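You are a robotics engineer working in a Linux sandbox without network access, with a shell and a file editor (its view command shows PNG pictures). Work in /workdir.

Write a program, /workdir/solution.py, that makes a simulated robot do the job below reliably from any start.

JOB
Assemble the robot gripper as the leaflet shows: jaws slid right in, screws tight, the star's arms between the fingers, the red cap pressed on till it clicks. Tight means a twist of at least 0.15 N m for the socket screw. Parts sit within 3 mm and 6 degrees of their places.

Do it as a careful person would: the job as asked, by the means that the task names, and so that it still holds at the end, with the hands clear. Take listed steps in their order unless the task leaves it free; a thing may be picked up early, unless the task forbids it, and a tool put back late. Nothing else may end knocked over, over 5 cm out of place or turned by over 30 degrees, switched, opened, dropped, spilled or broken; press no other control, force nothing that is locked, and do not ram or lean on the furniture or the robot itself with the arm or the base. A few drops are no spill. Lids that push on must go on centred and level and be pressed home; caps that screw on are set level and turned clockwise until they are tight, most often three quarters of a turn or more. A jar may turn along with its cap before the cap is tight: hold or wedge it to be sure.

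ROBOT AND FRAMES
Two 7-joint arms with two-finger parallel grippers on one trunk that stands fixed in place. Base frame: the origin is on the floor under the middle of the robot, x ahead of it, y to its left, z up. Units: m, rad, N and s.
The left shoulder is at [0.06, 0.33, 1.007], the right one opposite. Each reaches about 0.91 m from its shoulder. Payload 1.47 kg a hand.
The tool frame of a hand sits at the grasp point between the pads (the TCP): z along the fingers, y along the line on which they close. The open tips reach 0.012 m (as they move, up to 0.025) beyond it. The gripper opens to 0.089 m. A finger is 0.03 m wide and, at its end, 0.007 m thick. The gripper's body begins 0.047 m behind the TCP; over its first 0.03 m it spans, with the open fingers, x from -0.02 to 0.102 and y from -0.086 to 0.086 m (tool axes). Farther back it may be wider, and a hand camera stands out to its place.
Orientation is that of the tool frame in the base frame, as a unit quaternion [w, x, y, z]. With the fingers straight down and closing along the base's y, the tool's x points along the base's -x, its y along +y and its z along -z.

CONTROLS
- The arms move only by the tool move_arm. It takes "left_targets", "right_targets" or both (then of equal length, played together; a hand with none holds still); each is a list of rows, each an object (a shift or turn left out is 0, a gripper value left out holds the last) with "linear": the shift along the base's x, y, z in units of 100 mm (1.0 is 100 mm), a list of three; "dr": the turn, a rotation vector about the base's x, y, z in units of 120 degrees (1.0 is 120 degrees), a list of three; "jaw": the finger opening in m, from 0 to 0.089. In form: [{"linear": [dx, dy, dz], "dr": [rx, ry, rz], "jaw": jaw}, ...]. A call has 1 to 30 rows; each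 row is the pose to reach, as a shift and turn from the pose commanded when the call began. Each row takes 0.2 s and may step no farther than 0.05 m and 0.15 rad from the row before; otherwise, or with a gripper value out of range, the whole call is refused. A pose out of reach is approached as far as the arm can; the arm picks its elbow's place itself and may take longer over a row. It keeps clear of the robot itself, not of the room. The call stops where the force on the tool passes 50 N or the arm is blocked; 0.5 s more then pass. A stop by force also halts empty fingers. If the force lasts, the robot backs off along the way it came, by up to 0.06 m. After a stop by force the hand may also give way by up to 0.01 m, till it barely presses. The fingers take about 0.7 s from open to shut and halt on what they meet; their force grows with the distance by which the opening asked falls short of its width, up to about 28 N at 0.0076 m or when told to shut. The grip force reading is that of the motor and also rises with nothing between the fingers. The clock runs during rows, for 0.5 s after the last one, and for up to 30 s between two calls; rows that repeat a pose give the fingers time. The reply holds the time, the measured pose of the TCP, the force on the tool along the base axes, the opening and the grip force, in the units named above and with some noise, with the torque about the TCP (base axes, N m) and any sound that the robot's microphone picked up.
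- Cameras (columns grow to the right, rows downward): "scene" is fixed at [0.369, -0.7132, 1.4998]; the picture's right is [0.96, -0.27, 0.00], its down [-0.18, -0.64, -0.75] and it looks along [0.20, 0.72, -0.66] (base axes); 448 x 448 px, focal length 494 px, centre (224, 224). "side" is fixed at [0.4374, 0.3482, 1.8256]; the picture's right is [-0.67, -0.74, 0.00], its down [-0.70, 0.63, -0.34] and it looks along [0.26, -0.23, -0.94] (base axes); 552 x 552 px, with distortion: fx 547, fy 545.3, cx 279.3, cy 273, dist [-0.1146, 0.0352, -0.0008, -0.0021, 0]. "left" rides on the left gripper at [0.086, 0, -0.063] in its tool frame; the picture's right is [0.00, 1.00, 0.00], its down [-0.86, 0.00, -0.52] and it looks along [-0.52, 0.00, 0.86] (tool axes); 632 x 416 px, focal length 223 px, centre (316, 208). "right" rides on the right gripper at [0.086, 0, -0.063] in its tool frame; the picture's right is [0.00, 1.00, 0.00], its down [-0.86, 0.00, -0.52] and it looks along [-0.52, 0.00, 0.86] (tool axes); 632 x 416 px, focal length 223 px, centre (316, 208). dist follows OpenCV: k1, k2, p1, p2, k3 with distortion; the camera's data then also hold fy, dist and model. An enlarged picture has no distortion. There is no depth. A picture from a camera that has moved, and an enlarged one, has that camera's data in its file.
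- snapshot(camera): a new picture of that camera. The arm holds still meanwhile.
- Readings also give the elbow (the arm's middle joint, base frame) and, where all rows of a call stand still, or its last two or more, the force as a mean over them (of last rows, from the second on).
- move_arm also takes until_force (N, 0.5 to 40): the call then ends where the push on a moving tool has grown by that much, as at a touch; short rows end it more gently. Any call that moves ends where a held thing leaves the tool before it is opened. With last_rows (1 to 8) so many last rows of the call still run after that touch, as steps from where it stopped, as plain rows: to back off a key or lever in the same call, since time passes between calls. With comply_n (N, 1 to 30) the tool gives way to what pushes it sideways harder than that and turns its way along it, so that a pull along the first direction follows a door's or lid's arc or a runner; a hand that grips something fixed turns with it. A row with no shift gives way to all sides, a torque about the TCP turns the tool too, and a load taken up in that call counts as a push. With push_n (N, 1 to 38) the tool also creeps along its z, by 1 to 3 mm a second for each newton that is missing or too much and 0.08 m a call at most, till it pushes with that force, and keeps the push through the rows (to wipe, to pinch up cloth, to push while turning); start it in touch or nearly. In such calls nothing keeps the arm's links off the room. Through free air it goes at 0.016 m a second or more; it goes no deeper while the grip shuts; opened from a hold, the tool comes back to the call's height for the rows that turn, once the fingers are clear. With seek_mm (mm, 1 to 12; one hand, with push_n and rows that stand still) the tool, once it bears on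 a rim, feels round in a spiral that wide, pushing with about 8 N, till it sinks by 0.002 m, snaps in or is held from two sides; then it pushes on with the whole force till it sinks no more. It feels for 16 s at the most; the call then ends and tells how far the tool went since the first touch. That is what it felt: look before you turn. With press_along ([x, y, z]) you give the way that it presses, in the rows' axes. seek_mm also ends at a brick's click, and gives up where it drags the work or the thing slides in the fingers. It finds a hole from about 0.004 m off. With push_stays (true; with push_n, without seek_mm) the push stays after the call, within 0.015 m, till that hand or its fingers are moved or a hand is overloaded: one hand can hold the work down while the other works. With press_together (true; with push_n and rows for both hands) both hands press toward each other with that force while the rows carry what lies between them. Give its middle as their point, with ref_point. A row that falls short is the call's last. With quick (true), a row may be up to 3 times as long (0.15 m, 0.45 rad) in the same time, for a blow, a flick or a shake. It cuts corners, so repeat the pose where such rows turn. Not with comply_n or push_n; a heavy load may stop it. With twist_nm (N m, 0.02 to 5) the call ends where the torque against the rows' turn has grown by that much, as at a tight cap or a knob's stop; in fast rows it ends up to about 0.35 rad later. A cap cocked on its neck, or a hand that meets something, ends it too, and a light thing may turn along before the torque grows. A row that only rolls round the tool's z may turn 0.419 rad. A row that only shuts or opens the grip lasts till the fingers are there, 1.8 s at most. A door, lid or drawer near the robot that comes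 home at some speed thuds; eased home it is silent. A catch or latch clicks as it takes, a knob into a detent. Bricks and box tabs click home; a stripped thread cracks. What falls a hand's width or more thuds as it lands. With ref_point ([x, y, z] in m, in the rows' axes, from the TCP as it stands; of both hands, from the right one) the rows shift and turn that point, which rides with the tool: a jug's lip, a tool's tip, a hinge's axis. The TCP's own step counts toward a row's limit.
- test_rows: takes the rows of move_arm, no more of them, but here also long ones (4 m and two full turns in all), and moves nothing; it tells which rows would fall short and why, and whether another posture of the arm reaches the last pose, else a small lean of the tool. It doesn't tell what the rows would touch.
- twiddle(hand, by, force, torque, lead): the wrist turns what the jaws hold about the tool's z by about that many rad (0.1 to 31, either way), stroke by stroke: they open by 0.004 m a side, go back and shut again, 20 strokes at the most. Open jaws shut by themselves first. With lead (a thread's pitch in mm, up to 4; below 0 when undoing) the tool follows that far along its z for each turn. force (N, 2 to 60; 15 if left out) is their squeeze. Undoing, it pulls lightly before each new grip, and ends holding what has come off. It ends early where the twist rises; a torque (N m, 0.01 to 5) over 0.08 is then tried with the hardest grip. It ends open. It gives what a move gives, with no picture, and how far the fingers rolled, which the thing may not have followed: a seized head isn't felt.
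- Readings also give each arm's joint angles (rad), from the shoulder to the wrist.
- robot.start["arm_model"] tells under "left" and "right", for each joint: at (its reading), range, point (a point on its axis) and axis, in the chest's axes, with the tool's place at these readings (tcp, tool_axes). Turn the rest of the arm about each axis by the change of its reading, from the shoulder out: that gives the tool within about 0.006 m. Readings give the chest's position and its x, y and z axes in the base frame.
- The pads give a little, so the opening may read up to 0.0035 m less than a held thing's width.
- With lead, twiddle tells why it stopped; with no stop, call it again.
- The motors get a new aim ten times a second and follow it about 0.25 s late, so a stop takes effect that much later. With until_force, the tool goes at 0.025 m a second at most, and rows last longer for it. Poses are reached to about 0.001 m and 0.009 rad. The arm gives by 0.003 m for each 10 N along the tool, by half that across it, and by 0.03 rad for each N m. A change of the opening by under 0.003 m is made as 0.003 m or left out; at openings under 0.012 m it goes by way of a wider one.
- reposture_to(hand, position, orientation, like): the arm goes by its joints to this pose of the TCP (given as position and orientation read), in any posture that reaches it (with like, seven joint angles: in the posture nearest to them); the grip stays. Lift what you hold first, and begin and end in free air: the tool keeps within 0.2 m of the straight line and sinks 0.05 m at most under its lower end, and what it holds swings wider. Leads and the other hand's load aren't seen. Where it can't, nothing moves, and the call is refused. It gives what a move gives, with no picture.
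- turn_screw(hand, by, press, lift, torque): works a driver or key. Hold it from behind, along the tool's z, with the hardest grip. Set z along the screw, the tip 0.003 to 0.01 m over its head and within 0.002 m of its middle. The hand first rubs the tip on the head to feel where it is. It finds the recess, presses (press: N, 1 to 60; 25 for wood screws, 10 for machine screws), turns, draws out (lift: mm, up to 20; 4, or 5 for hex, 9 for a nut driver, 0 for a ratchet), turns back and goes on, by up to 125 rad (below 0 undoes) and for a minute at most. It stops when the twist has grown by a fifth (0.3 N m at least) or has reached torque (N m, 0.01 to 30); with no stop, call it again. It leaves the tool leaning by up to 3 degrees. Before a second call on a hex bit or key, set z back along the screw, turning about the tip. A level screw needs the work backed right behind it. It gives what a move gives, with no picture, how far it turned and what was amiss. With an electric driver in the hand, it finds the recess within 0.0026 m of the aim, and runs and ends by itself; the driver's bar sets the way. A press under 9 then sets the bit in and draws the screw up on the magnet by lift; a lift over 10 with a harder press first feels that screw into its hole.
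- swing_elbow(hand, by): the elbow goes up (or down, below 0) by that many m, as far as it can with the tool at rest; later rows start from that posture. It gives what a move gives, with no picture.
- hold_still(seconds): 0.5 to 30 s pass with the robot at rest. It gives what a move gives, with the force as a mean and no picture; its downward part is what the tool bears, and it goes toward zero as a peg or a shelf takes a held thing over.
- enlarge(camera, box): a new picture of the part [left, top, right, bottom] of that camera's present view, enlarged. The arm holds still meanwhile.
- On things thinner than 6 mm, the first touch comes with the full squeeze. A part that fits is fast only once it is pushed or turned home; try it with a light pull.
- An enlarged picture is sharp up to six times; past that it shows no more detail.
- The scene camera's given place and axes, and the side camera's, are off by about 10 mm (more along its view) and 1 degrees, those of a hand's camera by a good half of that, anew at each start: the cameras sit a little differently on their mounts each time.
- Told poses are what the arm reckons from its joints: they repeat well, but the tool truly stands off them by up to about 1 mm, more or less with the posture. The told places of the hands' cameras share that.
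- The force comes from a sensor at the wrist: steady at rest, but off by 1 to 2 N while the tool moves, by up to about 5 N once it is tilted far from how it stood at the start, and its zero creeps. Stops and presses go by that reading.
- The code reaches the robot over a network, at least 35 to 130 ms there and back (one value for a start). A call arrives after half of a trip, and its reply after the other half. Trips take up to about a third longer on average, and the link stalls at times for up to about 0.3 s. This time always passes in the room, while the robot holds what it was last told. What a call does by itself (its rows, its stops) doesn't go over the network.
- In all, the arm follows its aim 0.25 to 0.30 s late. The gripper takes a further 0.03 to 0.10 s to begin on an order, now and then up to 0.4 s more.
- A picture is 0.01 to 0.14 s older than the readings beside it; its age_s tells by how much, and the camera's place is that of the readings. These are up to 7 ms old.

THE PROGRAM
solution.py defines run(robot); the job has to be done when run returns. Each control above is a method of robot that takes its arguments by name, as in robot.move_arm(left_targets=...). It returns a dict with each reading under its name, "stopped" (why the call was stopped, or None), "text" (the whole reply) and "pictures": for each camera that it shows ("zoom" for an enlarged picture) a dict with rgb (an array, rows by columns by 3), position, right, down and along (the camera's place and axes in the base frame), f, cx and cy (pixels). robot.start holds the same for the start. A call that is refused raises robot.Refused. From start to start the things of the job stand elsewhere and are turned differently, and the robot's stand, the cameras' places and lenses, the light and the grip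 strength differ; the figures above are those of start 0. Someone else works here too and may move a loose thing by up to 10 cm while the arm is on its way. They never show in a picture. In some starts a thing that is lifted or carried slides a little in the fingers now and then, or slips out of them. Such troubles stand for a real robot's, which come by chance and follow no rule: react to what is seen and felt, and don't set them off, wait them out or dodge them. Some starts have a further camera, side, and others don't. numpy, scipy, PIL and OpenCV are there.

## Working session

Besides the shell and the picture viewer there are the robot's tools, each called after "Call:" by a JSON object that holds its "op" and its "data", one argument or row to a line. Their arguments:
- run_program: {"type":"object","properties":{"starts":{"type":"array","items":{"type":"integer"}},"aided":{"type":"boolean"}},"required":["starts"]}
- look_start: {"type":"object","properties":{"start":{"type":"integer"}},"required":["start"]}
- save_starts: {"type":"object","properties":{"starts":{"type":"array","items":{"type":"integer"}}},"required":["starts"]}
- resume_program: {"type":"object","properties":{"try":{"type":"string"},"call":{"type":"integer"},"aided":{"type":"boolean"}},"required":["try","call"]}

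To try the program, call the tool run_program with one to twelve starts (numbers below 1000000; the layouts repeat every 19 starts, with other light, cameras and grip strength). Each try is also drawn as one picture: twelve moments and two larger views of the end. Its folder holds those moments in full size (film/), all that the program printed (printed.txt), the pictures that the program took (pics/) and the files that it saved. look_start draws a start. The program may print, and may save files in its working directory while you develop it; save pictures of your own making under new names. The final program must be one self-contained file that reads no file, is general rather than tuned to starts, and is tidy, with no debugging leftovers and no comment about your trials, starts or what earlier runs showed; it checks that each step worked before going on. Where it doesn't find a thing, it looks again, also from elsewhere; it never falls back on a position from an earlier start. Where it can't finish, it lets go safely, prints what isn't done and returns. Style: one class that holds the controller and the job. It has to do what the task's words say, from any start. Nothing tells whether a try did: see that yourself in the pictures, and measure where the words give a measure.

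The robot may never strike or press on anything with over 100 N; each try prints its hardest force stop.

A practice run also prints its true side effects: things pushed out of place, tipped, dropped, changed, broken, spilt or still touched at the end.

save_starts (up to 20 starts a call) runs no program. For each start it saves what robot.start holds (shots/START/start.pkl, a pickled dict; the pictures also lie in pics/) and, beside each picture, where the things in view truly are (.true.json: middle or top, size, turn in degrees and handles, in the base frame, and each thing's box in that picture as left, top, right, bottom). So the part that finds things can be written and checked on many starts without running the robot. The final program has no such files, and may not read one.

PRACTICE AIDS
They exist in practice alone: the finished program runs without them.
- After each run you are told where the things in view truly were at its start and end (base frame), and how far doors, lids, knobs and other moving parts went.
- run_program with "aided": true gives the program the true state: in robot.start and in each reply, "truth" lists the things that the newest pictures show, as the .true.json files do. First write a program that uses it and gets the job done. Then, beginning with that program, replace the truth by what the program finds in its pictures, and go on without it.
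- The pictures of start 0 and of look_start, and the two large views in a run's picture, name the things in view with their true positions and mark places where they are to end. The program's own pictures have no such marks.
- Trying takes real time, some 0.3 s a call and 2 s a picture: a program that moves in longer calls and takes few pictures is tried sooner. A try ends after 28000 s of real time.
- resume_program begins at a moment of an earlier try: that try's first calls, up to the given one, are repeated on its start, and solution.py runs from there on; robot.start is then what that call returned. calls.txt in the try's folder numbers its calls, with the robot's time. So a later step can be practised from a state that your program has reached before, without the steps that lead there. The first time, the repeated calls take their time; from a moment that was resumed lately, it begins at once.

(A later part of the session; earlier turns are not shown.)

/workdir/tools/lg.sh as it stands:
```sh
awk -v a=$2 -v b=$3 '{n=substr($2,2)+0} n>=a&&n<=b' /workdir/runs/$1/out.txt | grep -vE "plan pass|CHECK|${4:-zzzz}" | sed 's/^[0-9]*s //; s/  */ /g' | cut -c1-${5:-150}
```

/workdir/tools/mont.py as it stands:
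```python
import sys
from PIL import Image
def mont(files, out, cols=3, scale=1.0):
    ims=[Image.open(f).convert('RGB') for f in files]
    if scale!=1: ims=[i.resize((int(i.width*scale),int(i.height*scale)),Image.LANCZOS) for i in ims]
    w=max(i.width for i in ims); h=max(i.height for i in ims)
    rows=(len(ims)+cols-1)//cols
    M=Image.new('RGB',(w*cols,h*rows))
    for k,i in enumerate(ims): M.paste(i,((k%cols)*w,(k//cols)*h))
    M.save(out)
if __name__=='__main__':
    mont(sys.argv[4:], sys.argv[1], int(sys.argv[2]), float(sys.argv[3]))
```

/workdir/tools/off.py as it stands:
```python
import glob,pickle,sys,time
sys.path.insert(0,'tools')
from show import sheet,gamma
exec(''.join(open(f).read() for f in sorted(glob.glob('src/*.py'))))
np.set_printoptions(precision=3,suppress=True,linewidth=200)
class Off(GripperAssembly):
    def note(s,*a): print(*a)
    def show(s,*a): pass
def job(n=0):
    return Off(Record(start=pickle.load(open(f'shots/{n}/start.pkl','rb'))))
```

```bash
cd /workdir && sh tools/lg.sh 030_start4 520 1240 "bearings|way |engage|   out|socket|twist" 140 | head -150
```

```text
#525 tip [-0.29 0.25 -0.22 0.04 0.17 0.10] 0.77
#528 turned [-1.9 -0.3 -6.4 0.0] 121.44 False [0.5 -1.6 -0.9] [0.01 0.11 0.12] [-0.3 -1.1 -4.1]
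#535 tip [0.27 0.27 -0.18 0.06 -0.12 -0.05] 0.76
#538 turned [-1.6 -0.4 -6.5 0.0] 122.52 False [0.6 -3.1 -0.1] [-0.22 -0.01 0.09] [0.3 -0.5 -3.5]
#545 tip [-0.2 -1.9 -3.3 -1.1 0.1 -0.0] 0.68
#549 turned [-1.5 -0.7 -7.0 0.0] 119.60 False [0.8 -2.5 5.8] [-0.12 0.10 0.08] [0.7 -1.1 -3.6]
#556 tip [0.03 0.25 -0.21 0.04 -0.01 0.02] 0.79
#559 turned [-1.4 -0.8 -6.9 0.0] 39.69 True [0.2 -1.8 -0.9] [-0.12 -0.09 0.04] [0.7 -1.1 -3.7]
#571 tip [0.9 -10.3 -3.6 -5.8 -0.7 -0.2] 0.65
#581 tip [-0.9 3.4 0.1 1.7 0.4 0.1] 0.83
#584 turned [0.48 0.38 -0.25 0.00] 58.97 False [-0.3 -0.1 -3.2] [0.08 0.09 0.08] [-0.8 -0.2 -3.0]
#591 tip [-0.09 0.16 -0.15 0.01 0.15 0.07] 0.79
#595 turned [0.41 0.59 -0.27 0.00] 58.24 False [-0.5 -2.3 4.9] [-0.06 0.12 0.13] [0.5 -0.2 -3.6]
#602 tip [-0.09 0.52 -0.15 0.19 0.11 0.05] 0.82
#607 turned [0.36 0.39 -0.70 0.00] 58.91 False [-0.6 -1.5 4.7] [0.08 0.21 0.13] [-0.0 -0.1 -4.1]
#614 tip [0.00 0.49 -0.11 0.17 0.05 0.02] 0.82
#617 turned [0.63 0.82 -0.82 0.00] 58.08 False [0.0 -0.2 -1.3] [0.18 0.04 0.12] [-0.0 -0.1 -3.7]
#624 tip [0.00 0.25 -0.03 0.08 0.03 0.04] 0.81
#627 turned [0.3 0.7 -1.0 0.0] 57.77 False [-1.0 -0.2 -3.6] [0.09 -0.01 0.12] [-0.9 0.8 -3.6]
#634 tip [0.08 0.11 -0.05 0.02 -0.05 -0.01] 0.82
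#637 turned [0.4 0.1 -1.1 0.0] 57.92 False [-0.60 -0.40 -0.80] [0.18 0.15 0.12] [-1.5 0.4 -3.8]
#644 tip [-0.01 0.16 -0.06 0.04 -0.01 0.02] 0.80
#647 turned [0.3 0.4 -1.3 0.0] 56.82 False [0.1 -0.4 -1.8] [0.15 0.16 0.10] [-1.1 0.6 -3.6]
#654 tip [0.02 0.18 -0.10 0.04 -0.02 0.01] 0.81
#658 turned [0.3 0.3 -1.4 0.0] 58.84 False [-0.3 -1.2 4.5] [0.04 0.09 0.12] [0.4 -0.5 -3.6]
#665 tip [-0.01 0.34 -0.09 0.13 0.01 0.01] 0.81
#670 turned [0.4 0.2 -1.6 0.0] 55.81 False [-0.6 -1.0 -0.7] [0.07 0.21 0.10] [-0.7 -0.3 -3.6]
#677 tip [0.01 0.39 -0.06 0.13 -0.00 -0.01] 0.81
#680 turned [0.5 -0.1 -1.9 0.0] 58.36 False [0.4 -1.0 -3.5] [0.16 0.09 0.11] [-0.4 -0.5 -3.9]
#687 tip [-0.06 0.59 -0.16 0.23 0.05 0.01] 0.81
#691 turned [0.3 0.0 -2.3 0.0] 59.83 False [-0.3 -1.7 4.3] [0.01 0.12 0.11] [-0.2 -0.1 -3.8]
#698 tip [0.04 0.41 -0.12 0.14 -0.01 -0.01] 0.80
#701 turned [0.4 -0.0 -2.6 0.0] 60.38 False [-1.1 -1.3 -0.3] [0.11 0.29 0.12] [0.1 -0.2 -3.5]
#708 tip [0.03 0.30 -0.16 0.07 -0.02 0.00] 0.79
#711 turned [0.3 0.1 -3.2 0.0] 57.55 False [-0.4 -1.2 -0.5] [0.12 0.16 0.12] [-1.4 0.1 -3.7]
#718 tip [-0.01 0.17 -0.00 0.07 -0.01 0.01] 0.80
#722 turned [0.3 0.2 -3.2 0.0] 60.00 False [-0.8 -0.8 -1.5] [0.13 0.09 0.12] [-1.1 -0.5 -3.3]
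#729 tip [-0.14 0.34 -0.10 0.11 0.10 0.01] 0.81
#732 turned [0.2 0.0 -3.5 0.0] 61.01 False [-0.2 -1.0 -3.3] [0.10 0.04 0.12] [-1.3 0.1 -3.7]
#739 tip [0.2 -3.6 -0.9 -1.9 -0.1 0.1] 0.80
#743 turned [0.2 0.1 -3.2 0.0] 57.61 False [-0.10 -0.50 -0.30] [0.12 0.17 0.10] [-0.6 -0.2 -3.5]
#750 tip [0.01 0.44 -0.22 0.13 -0.05 -0.01] 0.81
#753 turned [0.4 0.0 -3.3 0.0] 54.80 False [-1.0 0.1 -2.2] [0.23 0.20 0.11] [-0.4 -0.9 -3.4]
#760 tip [0.02 0.30 -0.06 0.10 -0.01 -0.02] 0.82
#763 turned [0.1 0.4 -3.4 0.0] 62.43 False [-0.4 -0.3 -1.5] [0.05 0.09 0.08] [-0.4 -0.4 -3.9]
#770 tip [-0.01 0.14 0.03 0.05 0.00 0.01] 0.82
#774 turned [0.2 0.2 -3.6 0.0] 57.91 False [-0.5 -1.1 5.0] [0.04 0.21 0.10] [0.3 -0.5 -3.6]
#781 tip [-0.01 0.82 -0.14 0.36 -0.01 0.02] 0.81
#784 turned [0.3 0.3 -4.0 0.0] 59.29 False [-0.2 -0.7 -3.3] [0.17 0.10 0.12] [-0.3 0.4 -3.5]
#791 tip [-0.07 0.19 0.02 0.08 0.06 0.03] 0.80
#794 turned [0.1 0.2 -4.2 0.0] 58.92 False [-0.4 -1.5 -0.4] [0.09 0.28 0.12] [-1.5 0.8 -3.5]
#801 tip [0.04 0.25 -0.14 0.05 -0.05 -0.01] 0.80
#805 turned [0.6 -0.0 -4.4 0.0] 57.19 False [-0.9 -1.2 5.4] [0.04 0.26 0.09] [-0.1 0.5 -3.7]
#812 tip [-0.1 1.5 -0.3 0.6 0.1 -0.0] 0.82
#816 turned [1.7 -0.0 -4.8 0.0] 54.62 False [-0.6 -1.0 5.3] [-0.03 0.28 0.05] [-0.1 -0.3 -4.1]
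#823 tip [0.1 2.0 -0.1 1.0 -0.1 0.0] 0.81
#827 turned [2.1 0.0 -5.2 0.0] 53.57 False [-0.7 -0.5 -1.2] [0.10 0.13 0.10] [-0.3 -0.1 -3.8]
#834 tip [-0.1 1.0 -0.0 0.5 0.1 0.0] 0.82
#838 turned [1.4 -0.2 -5.4 0.0] 59.42 False [-0.6 -1.5 5.4] [-0.01 0.18 0.08] [1.5 -0.7 -3.9]
#845 tip [0.1 3.1 -0.4 1.5 -0.1 -0.0] 0.82
#848 turned [1.8 0.8 -6.0 0.0] 60.55 False [0.0 -0.8 -3.1] [0.14 0.11 0.12] [-0.1 -0.6 -3.9]
#855 tip [0.07 0.25 -0.06 0.10 -0.05 -0.01] 0.78
#858 turned [0.6 0.7 -6.3 0.0] 59.64 False [0.2 0.0 -1.1] [0.18 0.13 0.10] [-0.9 0.5 -3.8]
#865 tip [-0.15 0.24 0.02 0.10 0.09 0.03] 0.77
#868 turned [0.1 0.1 -6.5 0.0] 59.99 False [-0.4 -0.5 -3.2] [0.12 0.12 0.09] [-0.8 0.7 -3.6]
#875 tip [-0.08 0.29 -0.04 0.10 0.10 -0.00] 0.77
#878 turned [1.4 0.1 -6.6 0.0] 25.37 True [1.3 -1.3 -1.1] [0.02 -0.09 0.10] [-0.9 -0.7 -3.7]
#890 tip [0.07 -0.00 -0.01 -0.02 -0.06 0.01] 0.72
#894 turned [-0.13 -0.33 -0.37 0.00] 42.28 False [0.4 -2.0 4.2] [-0.04 0.10 0.11] [0.3 0.1 -3.9]
#901 tip [0.02 0.11 -0.12 -0.01 -0.03 0.01] 0.77
#905 turned [-0.08 0.85 -0.76 0.00] 61.00 False [0.8 -2.3 5.2] [0.01 0.09 0.14] [0.6 -0.4 -4.2]
#912 tip [0.06 0.53 -0.31 0.19 -0.04 -0.00] 0.71
#915 turned [-0.2 0.9 -1.1 0.0] 57.27 False [0.9 -1.2 -1.3] [-0.03 0.03 0.07] [0.1 -0.7 -3.7]
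#922 tip [0.03 0.02 0.01 -0.02 -0.03 -0.02] 0.77
#925 turned [-0.1 0.8 -1.4 0.0] 61.98 False [0.5 -1.0 -0.9] [-0.08 0.10 0.04] [-0.4 -0.5 -3.3]
#932 tip [-0.00 -0.06 -0.13 -0.09 -0.01 0.00] 0.77
#935 turned [-0.2 0.7 -1.5 0.0] 60.59 False [1.1 -1.5 -0.7] [-0.06 0.08 0.09] [0.1 -0.6 -3.5]
#942 tip [-1.2 -11.0 -2.0 -6.0 0.8 0.3] 0.66
#943 astray [-1.4 -1.8 34.7 1.2 -0.8 -0.1] [0.10 0.30 -0.80] [0.5 1.1 -0.4 0.4 0.7 1.3 -0.6]
#948 astray [-0.5 -0.3 -13.5 -0.2 -0.5 0.2] [0.0 -0.4 5.4] [0.5 0.9 -0.6 1.2 0.6 0.7 -0.1]
#951 tip [1.2 13.0 0.4 6.9 -0.7 -0.1] 0.75
#952 locate holder [-1.4 -0.9 0.7 0.0 0.0 0.5] 0.75 
#953 astray [-1.0 0.7 -4.1 0.1 0.4 -0.2] [0.1 -0.9 1.4] [0.6 0.8 -0.6 1.4 0.6 0.5 -0.1]
#955 insert False [-0.2 -1.1 0.1 0.0 0.2 -0.2] [-1.2 -0.2 4.4] 
#957 astray [0.5 -0.7 -2.5 -0.2 0.0 -0.2] [0.50 -0.60 -0.70] [0.6 0.8 -0.6 1.3 0.5 0.6 -0.1]
#959 locate key [0.35 0.47 -0.97 0.06 0.02 -0.33] 0.63 
#965 locate finger [0.9 0.4 0.2 0.0 0.0 -1.3] 0.56 
#965 locate finger [-1.7 0.1 0.2 0.0 0.0 -0.1] 0.57 
#965 locate finger [-0.02 0.68 0.19 0.00 0.00 -0.55] 0.62 
#965 locate screw [-0.6 -0.2 1.4 0.0 0.0 -0.0] 0.72 
#965 locate screw [0.39 0.52 0.99 0.00 0.00 0.00] 0.73 
#965 locate screw [-0.31 0.05 0.76 0.00 0.00 0.00] 0.72 
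#969 inspect key [0.20 0.48 0.54] 0.73 0.13
#969 sunk -5.06 0.0051
#972 before [0.24 0.50 0.56 -0.07 0.00 0.12] 0.81
#974 closed 0.0756 0.0760 [0.10 -0.60 -0.70] [0.83 -0.14 -0.16 0.02 0.00 0.24]
#981 tip [-0.21 -0.42 -0.03 -0.28 0.10 -0.13] 0.75
#984 turned [-0.10 0.19 -0.59 0.00] 64.57 False [-1.2 -0.5 0.7] [0.24 0.22 0.09] [0.43 0.77 -0.78]
#991 tip [-0.7 -10.2 -1.8 -5.5 0.6 0.2] 0.68
#992 astray [-1.8 -2.4 35.9 1.0 -0.7 -2.0] [0.10 0.60 -0.80] [0.5 1.1 -0.3 0.4 0.6 1.3 -0.7]
#996 SETBACK the key can't be turned as it is held 
#997 astray [-1.3 -0.1 -14.5 -0.4 -0.1 -0.3] [-1.6 -1.3 8.1] [0.6 1.0 -0.8 1.1 0.5 0.9 0.6]
#1000 tip [0.8 11.7 0.5 6.1 -0.5 0.0] 0.76
#1001 locate holder [-0.12 -0.04 -0.07 0.00 0.00 -0.04] 0.75 
#1002 astray [-1.0 -0.2 -5.8 0.0 -0.5 0.2] [2.1 -1.2 0.2] [0.7 1.0 -0.9 1.2 0.5 0.7 0.6]
#1004 insert False [0.14 -0.45 0.24 0.47 0.33 -0.24] [-0.2 0.2 3.8] 
#1012 locate finger [-0.02 0.04 0.17 0.00 0.00 -0.09] 0.57 
#1012 locate finger [-0.08 0.02 0.21 0.00 0.00 -0.04] 0.60 
#1012 locate finger [0.09 -0.25 0.14 0.00 0.00 -0.98] 0.62 
#1012 locate screw [-0.65 -0.22 0.10 0.00 0.00 0.00] 0.74 
#1012 locate screw [0.43 0.48 0.13 0.00 0.00 0.00] 0.74 
#1012 locate screw [-0.17 -0.25 -0.33 0.00 0.00 0.00] 0.73 
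#1038 found key 0.84 0.84 [0.817 -0.227 0.745] 1.00
#1038 found star 0.95 0.95 [0.725 -0.313 0.740] 1.00
#1038 found cap 0.98 0.98 [0.719 -0.202 0.740] 1.00
#1038 FIT key [0.817 -0.227 0.745] 1.00
#1043 inspect key [0.03 -0.12 -0.57] 0.61 0.18
#1043 sunk -5.43 0.0054
#1043 plan right 1.42 0.0155 0.29 22.00 False
#1046 before [-0.33 0.32 0.51 0.01 -0.00 -0.01] 0.50
#1048 closed 0.0761 0.0760 [0.10 -0.40 -0.60] [0.17 0.24 -0.80 0.06 0.07 0.01]
#1052 tip [0.6 2.7 0.1 1.4 -0.2 -0.0] 0.71
#1053 locate holder [1.1 0.5 -0.6 0.0 0.0 -0.0] 0.73 
#1055 insert False [-0.07 -0.05 -0.38 0.17 -0.22 0.16] [0.000 0.200 1.000] 
#1058 locate key [0.6 0.2 -1.0 -0.0 0.1 0.1] 0.66 
#1062 inspect key [0.0 0.2 1.5] 0.70 0.11
#1062 sunk -5.28 0.0053
#1065 before [-0.07 0.28 0.52 -0.08 -0.00 0.13] 0.81
#1067 closed 0.0756 0.0760 [0.30 -0.30 -0.30] [0.70 -0.45 0.06 -0.05 0.04 -0.23]
#1074 tip [-0.02 -0.27 -0.31 -0.11 0.20 0.03] 0.79
#1078 turned [0.1 0.4 -2.1 0.0] 63.51 False [0.8 -2.1 2.4] [-0.05 -0.01 0.10] [0.6 -0.8 -4.8]
#1085 tip [-0.00 0.56 -0.14 0.22 0.04 0.06] 0.74
#1089 turned [-0.0 -0.0 -2.7 0.0] 57.69 False [0.6 -1.2 2.5] [-0.09 0.05 0.04] [1.2 -0.6 -4.2]
#1096 tip [-0.03 0.30 -0.11 0.10 0.03 0.02] 0.73
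#1099 turned [-0.0 0.0 -3.0 0.0] 62.38 False [1.7 -1.7 -1.1] [0.01 -0.01 0.07] [0.3 -1.1 -3.5]
#1106 tip [0.06 0.37 -0.09 0.15 -0.05 -0.00] 0.73
#1110 turned [-0.2 -0.0 -3.4 0.0] 56.65 False [0.8 -1.0 3.3] [-0.01 -0.02 0.06] [1.0 -0.5 -3.9]
#1117 tip [-0.19 0.74 -0.10 0.33 0.10 0.03] 0.75
#1121 turned [-0.2 0.1 -3.6 0.0] 66.31 False [-0.1 -1.7 5.0] [-0.05 0.10 0.09] [1.5 -0.4 -3.9]
#1128 tip [0.03 0.66 -0.13 0.29 -0.02 0.00] 0.75
#1131 turned [-0.1 0.1 -3.7 0.0] 62.53 False [1.5 -1.6 -0.9] [-0.03 -0.12 0.07] [-0.0 -1.0 -3.8]
#1138 tip [-0.06 0.31 -0.10 0.11 0.03 0.02] 0.73
#1141 turned [-0.3 0.0 -3.9 0.0] 59.91 False [1.0 -1.9 -2.9] [0.01 -0.10 0.10] [0.3 -0.8 -3.4]
#1148 tip [-0.03 0.37 -0.06 0.15 0.02 0.01] 0.78
#1151 turned [-0.3 -0.3 -4.2 0.0] 61.09 False [1.2 -1.6 -1.1] [0.01 -0.06 0.08] [0.3 -0.7 -3.7]
#1158 tip [0.05 0.08 -0.10 -0.01 -0.03 -0.00] 0.77
#1161 turned [-0.3 -0.2 -4.3 0.0] 58.12 False [0.3 -1.7 -2.7] [0.04 0.06 0.11] [0.3 -1.0 -3.6]
#1168 tip [-0.3 -11.0 -2.2 -6.0 0.2 0.1] 0.66
#1172 SETBACK the key can't be turned as it is held 
#1175 tip [0.2 11.3 0.7 6.0 -0.1 0.0] 0.75
```

```bash
cd /workdir && sh tools/lg.sh 030_start16 380 560 "bearings|way " 160 | head -70
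```

```text
#383 inspect screw [-0.87 0.03 -0.44] 0.81 0.0004
#383 found screw 0.60 0.77 [0.465 -0.355 0.744] 1.00
#383 found dowel 0.92 0.92 [0.566 -0.406 0.740] 1.00
#383 found dowel 0.83 0.83 [0.447 -0.482 0.740] 1.00
#383 found dowel 0.71 0.71 [0.636 -0.413 0.740] 1.00
#383 FIT cover [0.542 -0.298 0.741] 1.00
#387 inspect cover [-0.75 0.08 0.16] 0.76 0.31
#387 sunk -1.63 0.0000
#387 plan right 2.21 0.0100 1.02 15.00 False
#390 before [-0.95 -0.26 0.27 -0.00 0.00 -0.00] 0.75
#392 closed 0.0240 0.0240 [-0.40 0.40 0.30] [0.04 -0.10 -0.34 -0.04 -0.06 -0.04]
#395 grip [-0.71 -0.35 -0.02 -0.01 0.37 -0.17] 0.61 0.61 0.0240
#396 locate piston [0.26 -0.23 -0.02 0.23 0.20 -0.00] 0.40 
#399 insert False [0.16 0.03 0.08 -0.19 0.01 -0.04] [-0.5 -0.2 2.8] 
#402 locate cover [0.66 -0.18 -0.61 0.00 -0.00 -0.00] 0.69 
#402 FIT dowel [0.566 -0.406 0.740] 1.00
#406 inspect dowel [-0.96 -0.57 -0.08] 0.58 0.0608
#406 sunk -0.64 0.0000
#406 plan right 2.20 0.0080 1.01 0.0000 False
#409 before [-0.56 -0.13 -0.37 -0.00 0.00 -0.00] 0.72
#411 closed 0.0099 0.0100 [-0.30 0.40 0.00] [0.17 0.12 0.47 -0.15 -0.06 -0.38]
#414 grip [0.83 0.21 0.19 -0.03 0.38 0.00] 0.71 0.71 0.0099
#415 locate jaw [-0.32 -0.01 0.00 0.00 0.00 0.04] 0.51 
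#417 insert False [0.9 0.0 1.3 0.1 -0.1 0.1] [1.7 0.2 4.4] 
#420 locate dowel [0.22 -0.30 -0.15 0.00 0.00 0.00] 0.71 
#420 FIT dowel [0.447 -0.482 0.740] 1.00
#424 inspect dowel [-0.95 -0.07 -0.11] 0.55 8.00
#424 sunk -0.49 0.0000
#424 plan right 2.45 0.0065 1.44 7.00 False
#427 before [-0.49 -0.13 -0.51 -0.00 -0.00 -0.00] 0.71
#429 closed 0.0099 0.0100 [-0.70 0.90 -0.30] [-0.08 0.00 0.08 0.04 -0.02 0.10]
#433 grip [-0.46 0.07 -0.07 0.21 -0.29 -0.02] 0.59 0.59 0.0099
#434 locate jaw [-0.21 0.09 0.00 0.00 0.00 -0.44] 0.54 
#436 insert False [0.10 -0.08 0.39 -0.13 0.04 -0.17] [-0.6 -0.4 2.6] 
#439 locate dowel [0.17 0.10 -0.01 0.00 0.00 0.00] 0.71 
#440 FIT dowel [0.636 -0.413 0.740] 1.00
#444 inspect dowel [-1.1 0.4 -0.4] 0.57 7.96
#444 sunk -0.43 0.0000
#444 plan right 4.07 0.0065 2.12 7.00 False
#447 before [0.00 0.00 0.00 -0.00 0.00 0.00] 0.0000
#447 SETBACK the dowel is not where it was 
#453 locate jaw [0.35 0.16 0.00 0.00 0.00 0.30] 0.51 
#453 locate jaw [-0.02 -0.01 0.00 0.00 0.00 -0.17] 0.52 
#453 locate jaw [0.15 -0.08 0.00 0.00 0.00 -0.15] 0.54 
#453 locate cover [-0.15 -0.27 0.45 0.00 -0.00 -0.00] 0.64 
#453 locate dowel [-0.55 0.28 0.45 0.00 0.00 -0.00] 0.60 
#453 locate dowel [-0.47 -0.02 -0.04 0.00 0.00 0.00] 0.59 
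#478 found star 0.95 0.95 [0.632 -0.546 0.741] 1.00
#478 found finger 0.84 0.84 [0.548 0.150 0.740] 1.00
#478 found finger 0.75 0.75 [0.548 -0.014 0.740] 1.00
#478 found finger 0.74 0.74 [0.634 0.021 0.740] 1.00
#478 found cap 1.04 1.04 [0.434 -0.279 0.741] 1.00
#478 found screw 0.62 0.62 [0.466 -0.436 0.743] 1.00
#478 found screw 0.62 0.62 [0.466 -0.395 0.743] 1.00
#478 found screw 0.60 0.60 [0.466 -0.355 0.745] 1.00
#478 found dowel 0.72 0.72 [0.636 -0.413 0.740] 1.00
#478 FIT dowel [0.636 -0.413 0.740] 1.00
#484 inspect dowel [-0.69 0.12 0.66] 0.61 0.0001
#484 sunk -1.03 0.0000
#484 plan right 6.42 0.0065 2.12 7.00 False
#487 before [0.00 0.00 0.00 -0.00 0.00 0.00] 0.0000
#487 SETBACK the dowel is not where it was 
#493 locate jaw [-0.01 0.02 0.00 0.00 0.00 0.22] 0.51 
#493 locate jaw [0.02 -0.03 0.00 0.00 0.00 -0.29] 0.50 
#493 locate jaw [0.01 -0.01 0.00 0.00 0.00 0.01] 0.54 
#493 locate cover [0.01 -0.01 0.13 0.00 -0.00 -0.00] 0.64 
#493 locate dowel [-0.15 0.01 0.49 0.00 0.00 0.00] 0.61 
#493 locate dowel [-0.11 -0.07 0.26 0.00 0.00 0.00] 0.58 
#518 found star 0.96 0.96 [0.632 -0.546 0.741] 1.00
#518 found finger 0.80 0.80 [0.547 -0.014 0.739] 1.00
```

```bash
cd /workdir && python3 tools/mont.py v/m.png 3 0.7 runs/030_start16/o0444_*.jpg runs/030_start16/o0447_*.jpg runs/030_start4/o0942_*.jpg runs/030_start4/o0932_*.jpg; cat src/c_fit.py
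```

```text
# ---------------------------------------------------------------- fitting models to pictures

def view_of(rgb, camera, focal_length, centre):
    """A picture with its camera and its colour gradients (in thousandths)."""
    smooth = cv2.GaussianBlur(np.sqrt(rgb.astype(np.float32) + 8), (0, 0), 0.8)
    dx, dy = (cv2.Scharr(smooth, -1, 1 - k, k, scale=1000 / 32).astype(np.int16) for k in (0, 1))
    return Record(rgb=rgb, told=camera, camera=camera, f=focal_length, centre=centre, size=np.array(rgb.shape[1::-1]),
                  dx=dx, dy=dy, screens=[], edges=None, colours=None)


def make_view(picture):
    told = np.eye(4)
    left, _, right = np.linalg.svd(np.array([picture["right"], picture["down"], picture["along"]]).T)
    told[:3, :3], told[:3, 3] = left @ right, picture["position"]
    return view_of(np.ascontiguousarray(picture["rgb"]), told, picture["f"],
                   np.array([picture["cx"], picture["cy"]]) - 0.5)


def pixels(view, points):
    """Pixels of points given in the camera's frame."""
    return view.centre + view.f * points[..., :2] / np.maximum(points[..., 2:], 1e-3)


def in_picture(view, spots, border=3):
    return ((spots > border) & (spots < view.size - 1 - border)).all(-1)


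def sample(image, spots):
    spots = spots.astype(np.float32)
    return cv2.remap(image, spots, None, cv2.INTER_LINEAR, borderMode=cv2.BORDER_REPLICATE).astype(np.float32)


def screened(points, eye, screens, margin):
    """Which points (base frame) are hidden by any of the (model, pose) screens."""
    hidden = np.zeros(len(points), bool)
    rays = points - eye
    for shape, place in screens:
        middle = carry(place, shape.middle) - eye
        share = np.clip(rays @ middle / (rays * rays).sum(1), 0, 1)
        near = np.flatnonzero((norm(rays * share[:, None] - middle) < shape.radius + 2 * MM) & ~hidden)
        if len(near):
            back = inv(place)
            hidden[near] = hidden_by(shape, carry(back, points[near]), carry(back, eye), margin)
    return hidden


def visible_edges(view, shape, place, screens=()):
    """The model's edge points and tangents that this view shows."""
    eye = carry(inv(place), view.camera[:3, 3])
    points, tangents = edges_from(shape, eye)
    shown = in_picture(view, pixels(view, carry(inv(view.camera) @ place, points)))
    points, tangents = points[shown], tangents[shown]
    shown = ~hidden_by(shape, points, eye, -0.25 * MM)
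    points, tangents = points[shown], tangents[shown]
    fingers = [screen for screen in view.screens if screen[1] is not place]
    shown = ~screened(carry(place, points), view.camera[:3, 3], screens, -0.2 * MM)
    shown &= ~screened(carry(place, points), view.camera[:3, 3], fingers, 0.7 * MM)
    return points[shown], tangents[shown]


def trace_edges(view, seen_as, points, tangents, reach):
    """Searches across each projected edge point for the picture's edges, up to `reach` metres away."""
    local = carry(seen_as, points)
    spots = pixels(view, local)
    along = pixels(view, carry(seen_as, points + tangents * MM)) - spots
    scale = view.f / local[:, 2]
    weight = np.minimum(norm(along) / (scale * MM), 1)
    along /= norm(along)[:, None] + 1e-9
    across = along[:, ::-1] * (-1, 1)
    half = int(np.clip(reach * np.median(scale), 4, 70))
    offsets = np.arange(-half, half + 1.0)
    lines = spots[:, None] + offsets[:, None] * across[:, None]
    stride = np.clip(0.3 * MM * np.median(scale), 0.5, 2.0)
    dx, dy = (sum(sample(image, lines + k * stride * along[:, None]) for k in (-1.5, -0.5, 0.5, 1.5)) / 4000
              for image in (view.dx, view.dy))
    rise = norm(dx * across[:, None, :1] + dy * across[:, None, 1:])
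    askew = norm(dx * along[:, None, :1] + dy * along[:, None, 1:])
    before, here, after = rise[:, :-2], rise[:, 1:-1], rise[:, 2:]
    where = offsets[1:-1] + np.clip(0.5 * (after - before) / (2 * here - before - after + 1e-9), -0.5, 0.5)
    floor = 0.12 + 0.25 * ndimage.maximum_filter1d(rise, 9, axis=1)[:, 1:-1]
    clean = np.maximum(here - 1.2 * askew[:, 1:-1], 0) * ((here >= before) & (here > after))
    strength = clean ** 3 / (clean ** 3 + floor ** 3)
    best = np.argsort(-strength, axis=1)[:, :8]
    return Record(view=view, points=points, spots=spots, across=across, scale=scale, weight=weight,
                  where=np.take_along_axis(where, best, 1), strength=np.take_along_axis(strength, best, 1))


def edge_shift(trace, seen_as):
    return ((pixels(trace.view, carry(seen_as, trace.points)) - trace.spots) * trace.across).sum(1)


def edge_pull(trace, shift, blur):
    """How far (pixels) each edge point is from the picture's edges near it, and how sure that is."""
    width = np.maximum(blur * trace.scale, 0.9)[:, None]
    apart = trace.where - shift[:, None]
    pull = trace.strength * np.exp(-0.5 * (apart / width) ** 2)
    return (pull * apart).sum(1) / (pull.sum(1) + 1e-9), pull.max(1)


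def fit(terms, spread, blurs):
    """Finds the numbers that lay models' edges on the pictures' edges.

    A term is (view, model, screens, places); places(numbers) gives the camera's and the model's pose.
    `spread` is how far each number is expected to be from zero, `blurs` the shrinking search widths
    in mm. Gives the numbers and, for each term, (edge points that match, edge points in view).
    """
    spread = np.array(spread, float)
    numbers = np.zeros(len(spread))
    traces = []

    def seen_as(places, values):
        camera, place = places(values)
        return inv(camera) @ place

    for blur in np.array(blurs) * MM:
        traces = []
        for view, shape, screens, places in terms:
            view.camera, place = places(numbers)
            edges = visible_edges(view, shape, place, screens)
            traces.append(trace_edges(view, seen_as(places, numbers), *edges, 3.5 * blur)
                          if len(edges[0]) > 5 else None)
        for shrink in (1, 1, 0.85, 0.7, 0.6, 0.5):
            stiffness, drive = np.diag(spread ** -2), -numbers / spread ** 2
            for trace, (_, _, _, places) in zip(traces, terms):
                if trace is None:
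                    continue
                shift = edge_shift(trace, seen_as(places, numbers))
                slope = np.array([edge_shift(trace, seen_as(places, numbers + step)) - shift
                                  for step in np.eye(len(spread)) * 1e-5]) / 1e-5
                error, sure = edge_pull(trace, shift, blur * shrink)
                noise = 3 * np.maximum(blur * shrink * trace.scale, 0.9)
                weight = trace.weight * sure / (sure + 0.3) / noise ** 2
                stiffness += (slope * weight) @ slope.T
                drive += (slope * weight) @ error
            numbers = numbers + 1.3 * np.linalg.solve(stiffness, drive)
    matches = np.zeros((len(terms), 2))
    for k, (trace, (_, _, _, places)) in enumerate(zip(traces, terms)):
        if trace is not None:
            sure = edge_pull(trace, edge_shift(trace, seen_as(places, numbers)), 0.3 * MM)[1]
            matches[k] = trace.weight @ sure, trace.weight.sum()
    return numbers, matches


def best_of(fits):
    """Of several (pose, match), the one that matches best."""
    return max(fits, key=lambda result: result[1])


def fit_place(views, shape, place, spread, blurs, screens=(), axes=None):
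    """Refines one thing's pose. `spread` is (mm, mm, mm, degrees, degrees, degrees) along and about
    the given axes (the base's, at the thing, if none). Gives the pose and the share of matching edges."""
    axes = pose(place[:3, 3]) if axes is None else axes
    rest = inv(axes) @ place
    spread = np.array(spread) * np.repeat((MM, DEG), 3)
    free = np.eye(6)[spread > 0]

    def moved(numbers):
        return axes @ pose(*(numbers @ free).reshape(2, 3)) @ rest

    terms = [(view, shape, screens, lambda numbers, camera=view.camera: (camera, moved(numbers)))
             for view in views]
    numbers, matches = fit(terms, spread[spread > 0], blurs)
    return rigid(moved(numbers)), matches[:, 0].sum() / (matches[:, 1].sum() + 5)


def blemish(view, shape, place, screens):
    """The share of a model's plain faces over which sharp edges run in the picture."""
    seen_as = inv(view.camera) @ place
    skin = shape.skin[~hidden_by(shape, shape.skin, inv(seen_as)[:3, 3], -0.25 * MM)]
    skin = skin[~screened(carry(place, skin), view.camera[:3, 3], screens + view.screens, 0)]
    spots, edges = (pixels(view, carry(seen_as, points)) for points in (skin, visible_edges(view, shape, place)[0]))
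    scale = MM * view.f / carry(seen_as, shape.middle)[2]
    plain = in_picture(view, spots) & (norm(spots[:, None] - edges).min(1, initial=np.inf) > 1.8 * scale)
    detail = abs(ndimage.gaussian_laplace(np.sqrt(view.rgb.mean(2) + 8), 1.2))
    columns, rows = spots[plain].astype(int).T
    return (ndimage.maximum_filter(detail, int(1.2 * scale) + 1)[rows, columns] > 0.25).sum() / (plain.sum() + 3)
```

View /workdir/v/m.png

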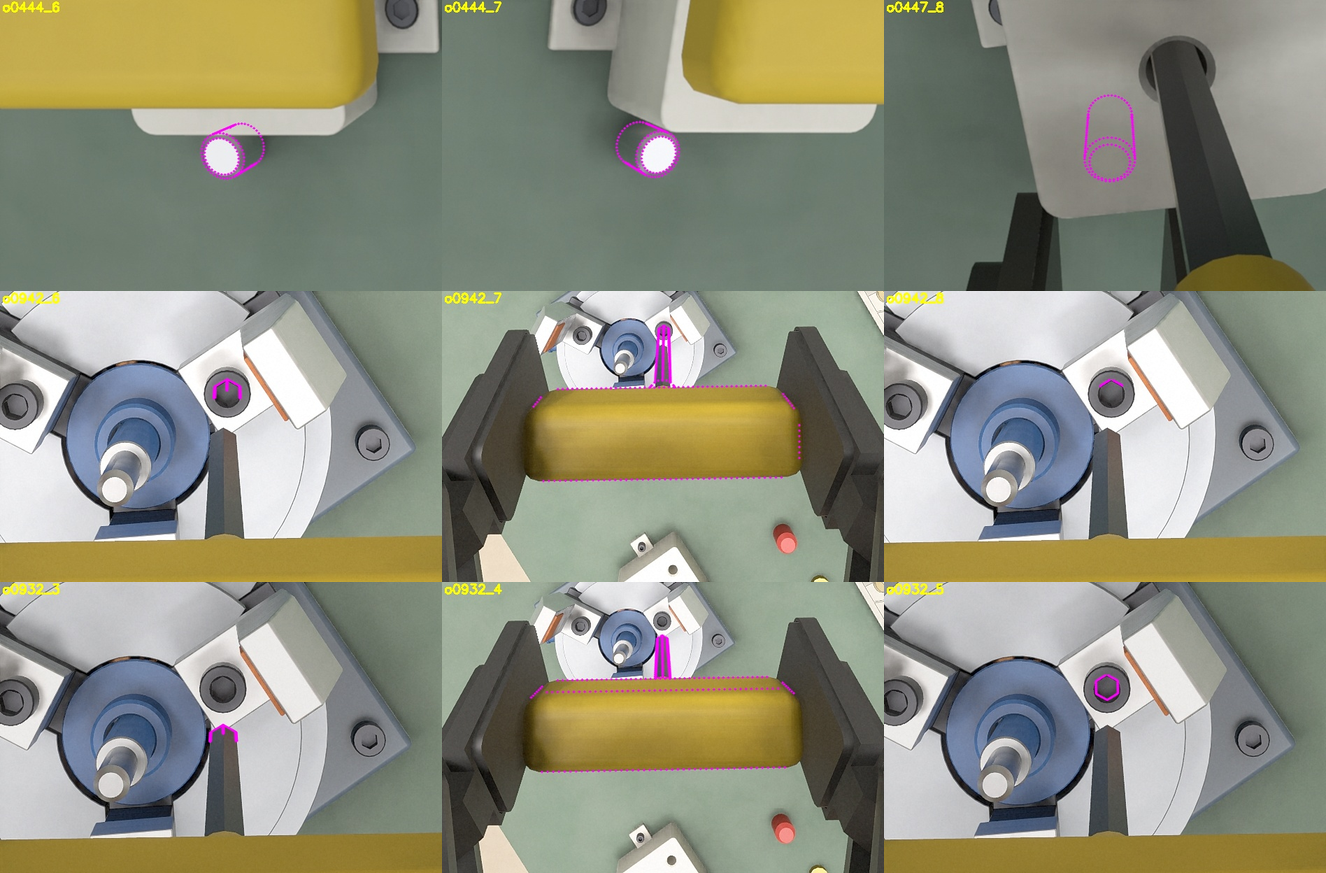

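```bash
cd /workdir && cat tools/st.py; for r in runs/029_* runs/030_* runs/02[5-8]_*; do awk -v r=$(basename $r) '/ tip /{gsub(/[][]/,""); if (($7>2.5||$7<-2.5)) print r,$2,$4,$5,$6,$7,$10}' $r/out.txt; done | head -80
```

```text
exec(open('tools/off.py').read())
import json,os,re
def state(run,n):
    n=max(k for k in [int(f.split('_')[-1][:-4]) for f in glob.glob(f'runs/{run}/state_*.pkl')] if k<=n); print('state',n)
    st=pickle.load(open(f'runs/{run}/state_{n}.pkl','rb')); j=job()
    j.things,j.misses,j.surveys,j.clutter,j.working,j.survey=[st[k] for k in 'things misses surveys clutter working survey'.split()]
    for t in j.things: t.shape=j.models[t.kind]
    for h,a in j.arms.items(): vars(a).update({'mount': mm(86, 0, -63) @ mm(ry=-31.11) @ mm(rz=90), **st['arms'][h]})
    if hasattr(j.survey, 'bare'): j.survey.inland = 3 * ndimage.distance_transform_edt(j.survey.bare)
    j.body=j.things[0]; j.bench=j.body.place[2,3]; return j
def pics(j,run,n,count=12):
    hands={}
    for l in open(f'runs/{run}/replies.txt'):
        m=re.match(r"## (\d+) move_arm \{'(\w+)_targets",l)
        if m: hands[int(m[1])]=(m[2],float(re.search(m[2]+r'_gripper_width: ([-\d.]+)',l)[1]))
    out=[]
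    calls=[int(l.split()[0]) for l in open(f'runs/{run}/calls.txt') if l.split()[-1]=='enlarge']
    for k,f in [x for x in zip(calls,sorted(glob.glob(f'runs/{run}/pics/*_zoom.png'),key=lambda f:int(os.path.basename(f).split('_')[0]))) if x[0]<=n][-count:]:
        p=json.load(open(f[:-3]+'json')); p['rgb']=cv2.imread(f)[...,::-1]
        v=make_view(p); h,v.opening=hands[max(i for i in hands if i<k)]; v.n=k; out.append(j.calibrated(j.arms[h],v))
    return out
def crop(v,point,half,size=300,things=(),g=.7):
    l=carry(inv(v.camera),np.array(point,float)); u,w=pixels(v,l); s=size/(2*half*v.f/l[2]); A=np.array([[s,0,size/2-s*u],[0,s,size/2-s*w]])
    im=cv2.warpAffine((255*(v.rgb/255.)**g).astype(np.uint8),A,(size,size),flags=cv2.INTER_CUBIC)
    for sh,pl in things:
        for x,y in pixels(v,carry(inv(v.camera)@pl,visible_edges(v,sh,pl)[0]))*s+A[:,2]: cv2.circle(im,(int(x*16),int(y*16)),14,(255,0,255),-1,cv2.LINE_AA,4)
    return im
def save(T,cols=4,name='v/m.png'):
    T=T+[T[0]*0]*(-len(T)%cols); cv2.imwrite(name,np.vstack([np.hstack(T[i:i+cols]) for i in range(0,len(T),cols)])[...,::-1])
def nearest(V,p,k=4): return [v for v in sorted(V,key=lambda v:norm(v.camera[:3,3]-p)) if in_picture(v,pixels(v,carry(inv(v.camera),np.array(p,float))))][:k]
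def logged(run):
    out=[]
    with open(f'runs/{run}/views.pkl','rb') as f:
        while True:
            try: out.append(pickle.load(f))
            except (EOFError,pickle.UnpicklingError): return out
def as_view(j,r):
    v=view_of(cv2.imdecode(r['png'],1),r['camera'],r['f'],r['centre']); v.tool,v.opening=r['tool'],r['opening']
    v.screens=[(j.models['fingertip'],v.tool@p) for p in fingertip_poses(v.opening)]; return v
def inspections(run):
    L=logged(run); ns={int(l.split()[1][1:]) for l in open(f'runs/{run}/out.txt') if ' inspect ' in l}
    return [[r for r in L if r['n']==n][:2] for n in sorted(ns)]
_state=state
def state(run,n):
    j=_state(run,n)
    for t in j.things:
        if t.seat: t.seat.offset=min(SEATS[t.kind][1],key=lambda o:abs(o-t.seat.offset).sum())
    return j
030_start4 #571 0.9 -10.3 -3.6 -5.8 0.65
030_start4 #942 -1.2 -11.0 -2.0 -6.0 0.66
030_start4 #951 1.2 13.0 0.4 6.9 0.75
030_start4 #991 -0.7 -10.2 -1.8 -5.5 0.68
030_start4 #1000 0.8 11.7 0.5 6.1 0.76
030_start4 #1168 -0.3 -11.0 -2.2 -6.0 0.66
030_start4 #1175 0.2 11.3 0.7 6.0 0.75awk: fatal: cannot open file `runs/025_start0/out.txt' for reading: No such file or directory
awk: fatal: cannot open file `runs/026_start12/out.txt' for reading: No such file or directory
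```

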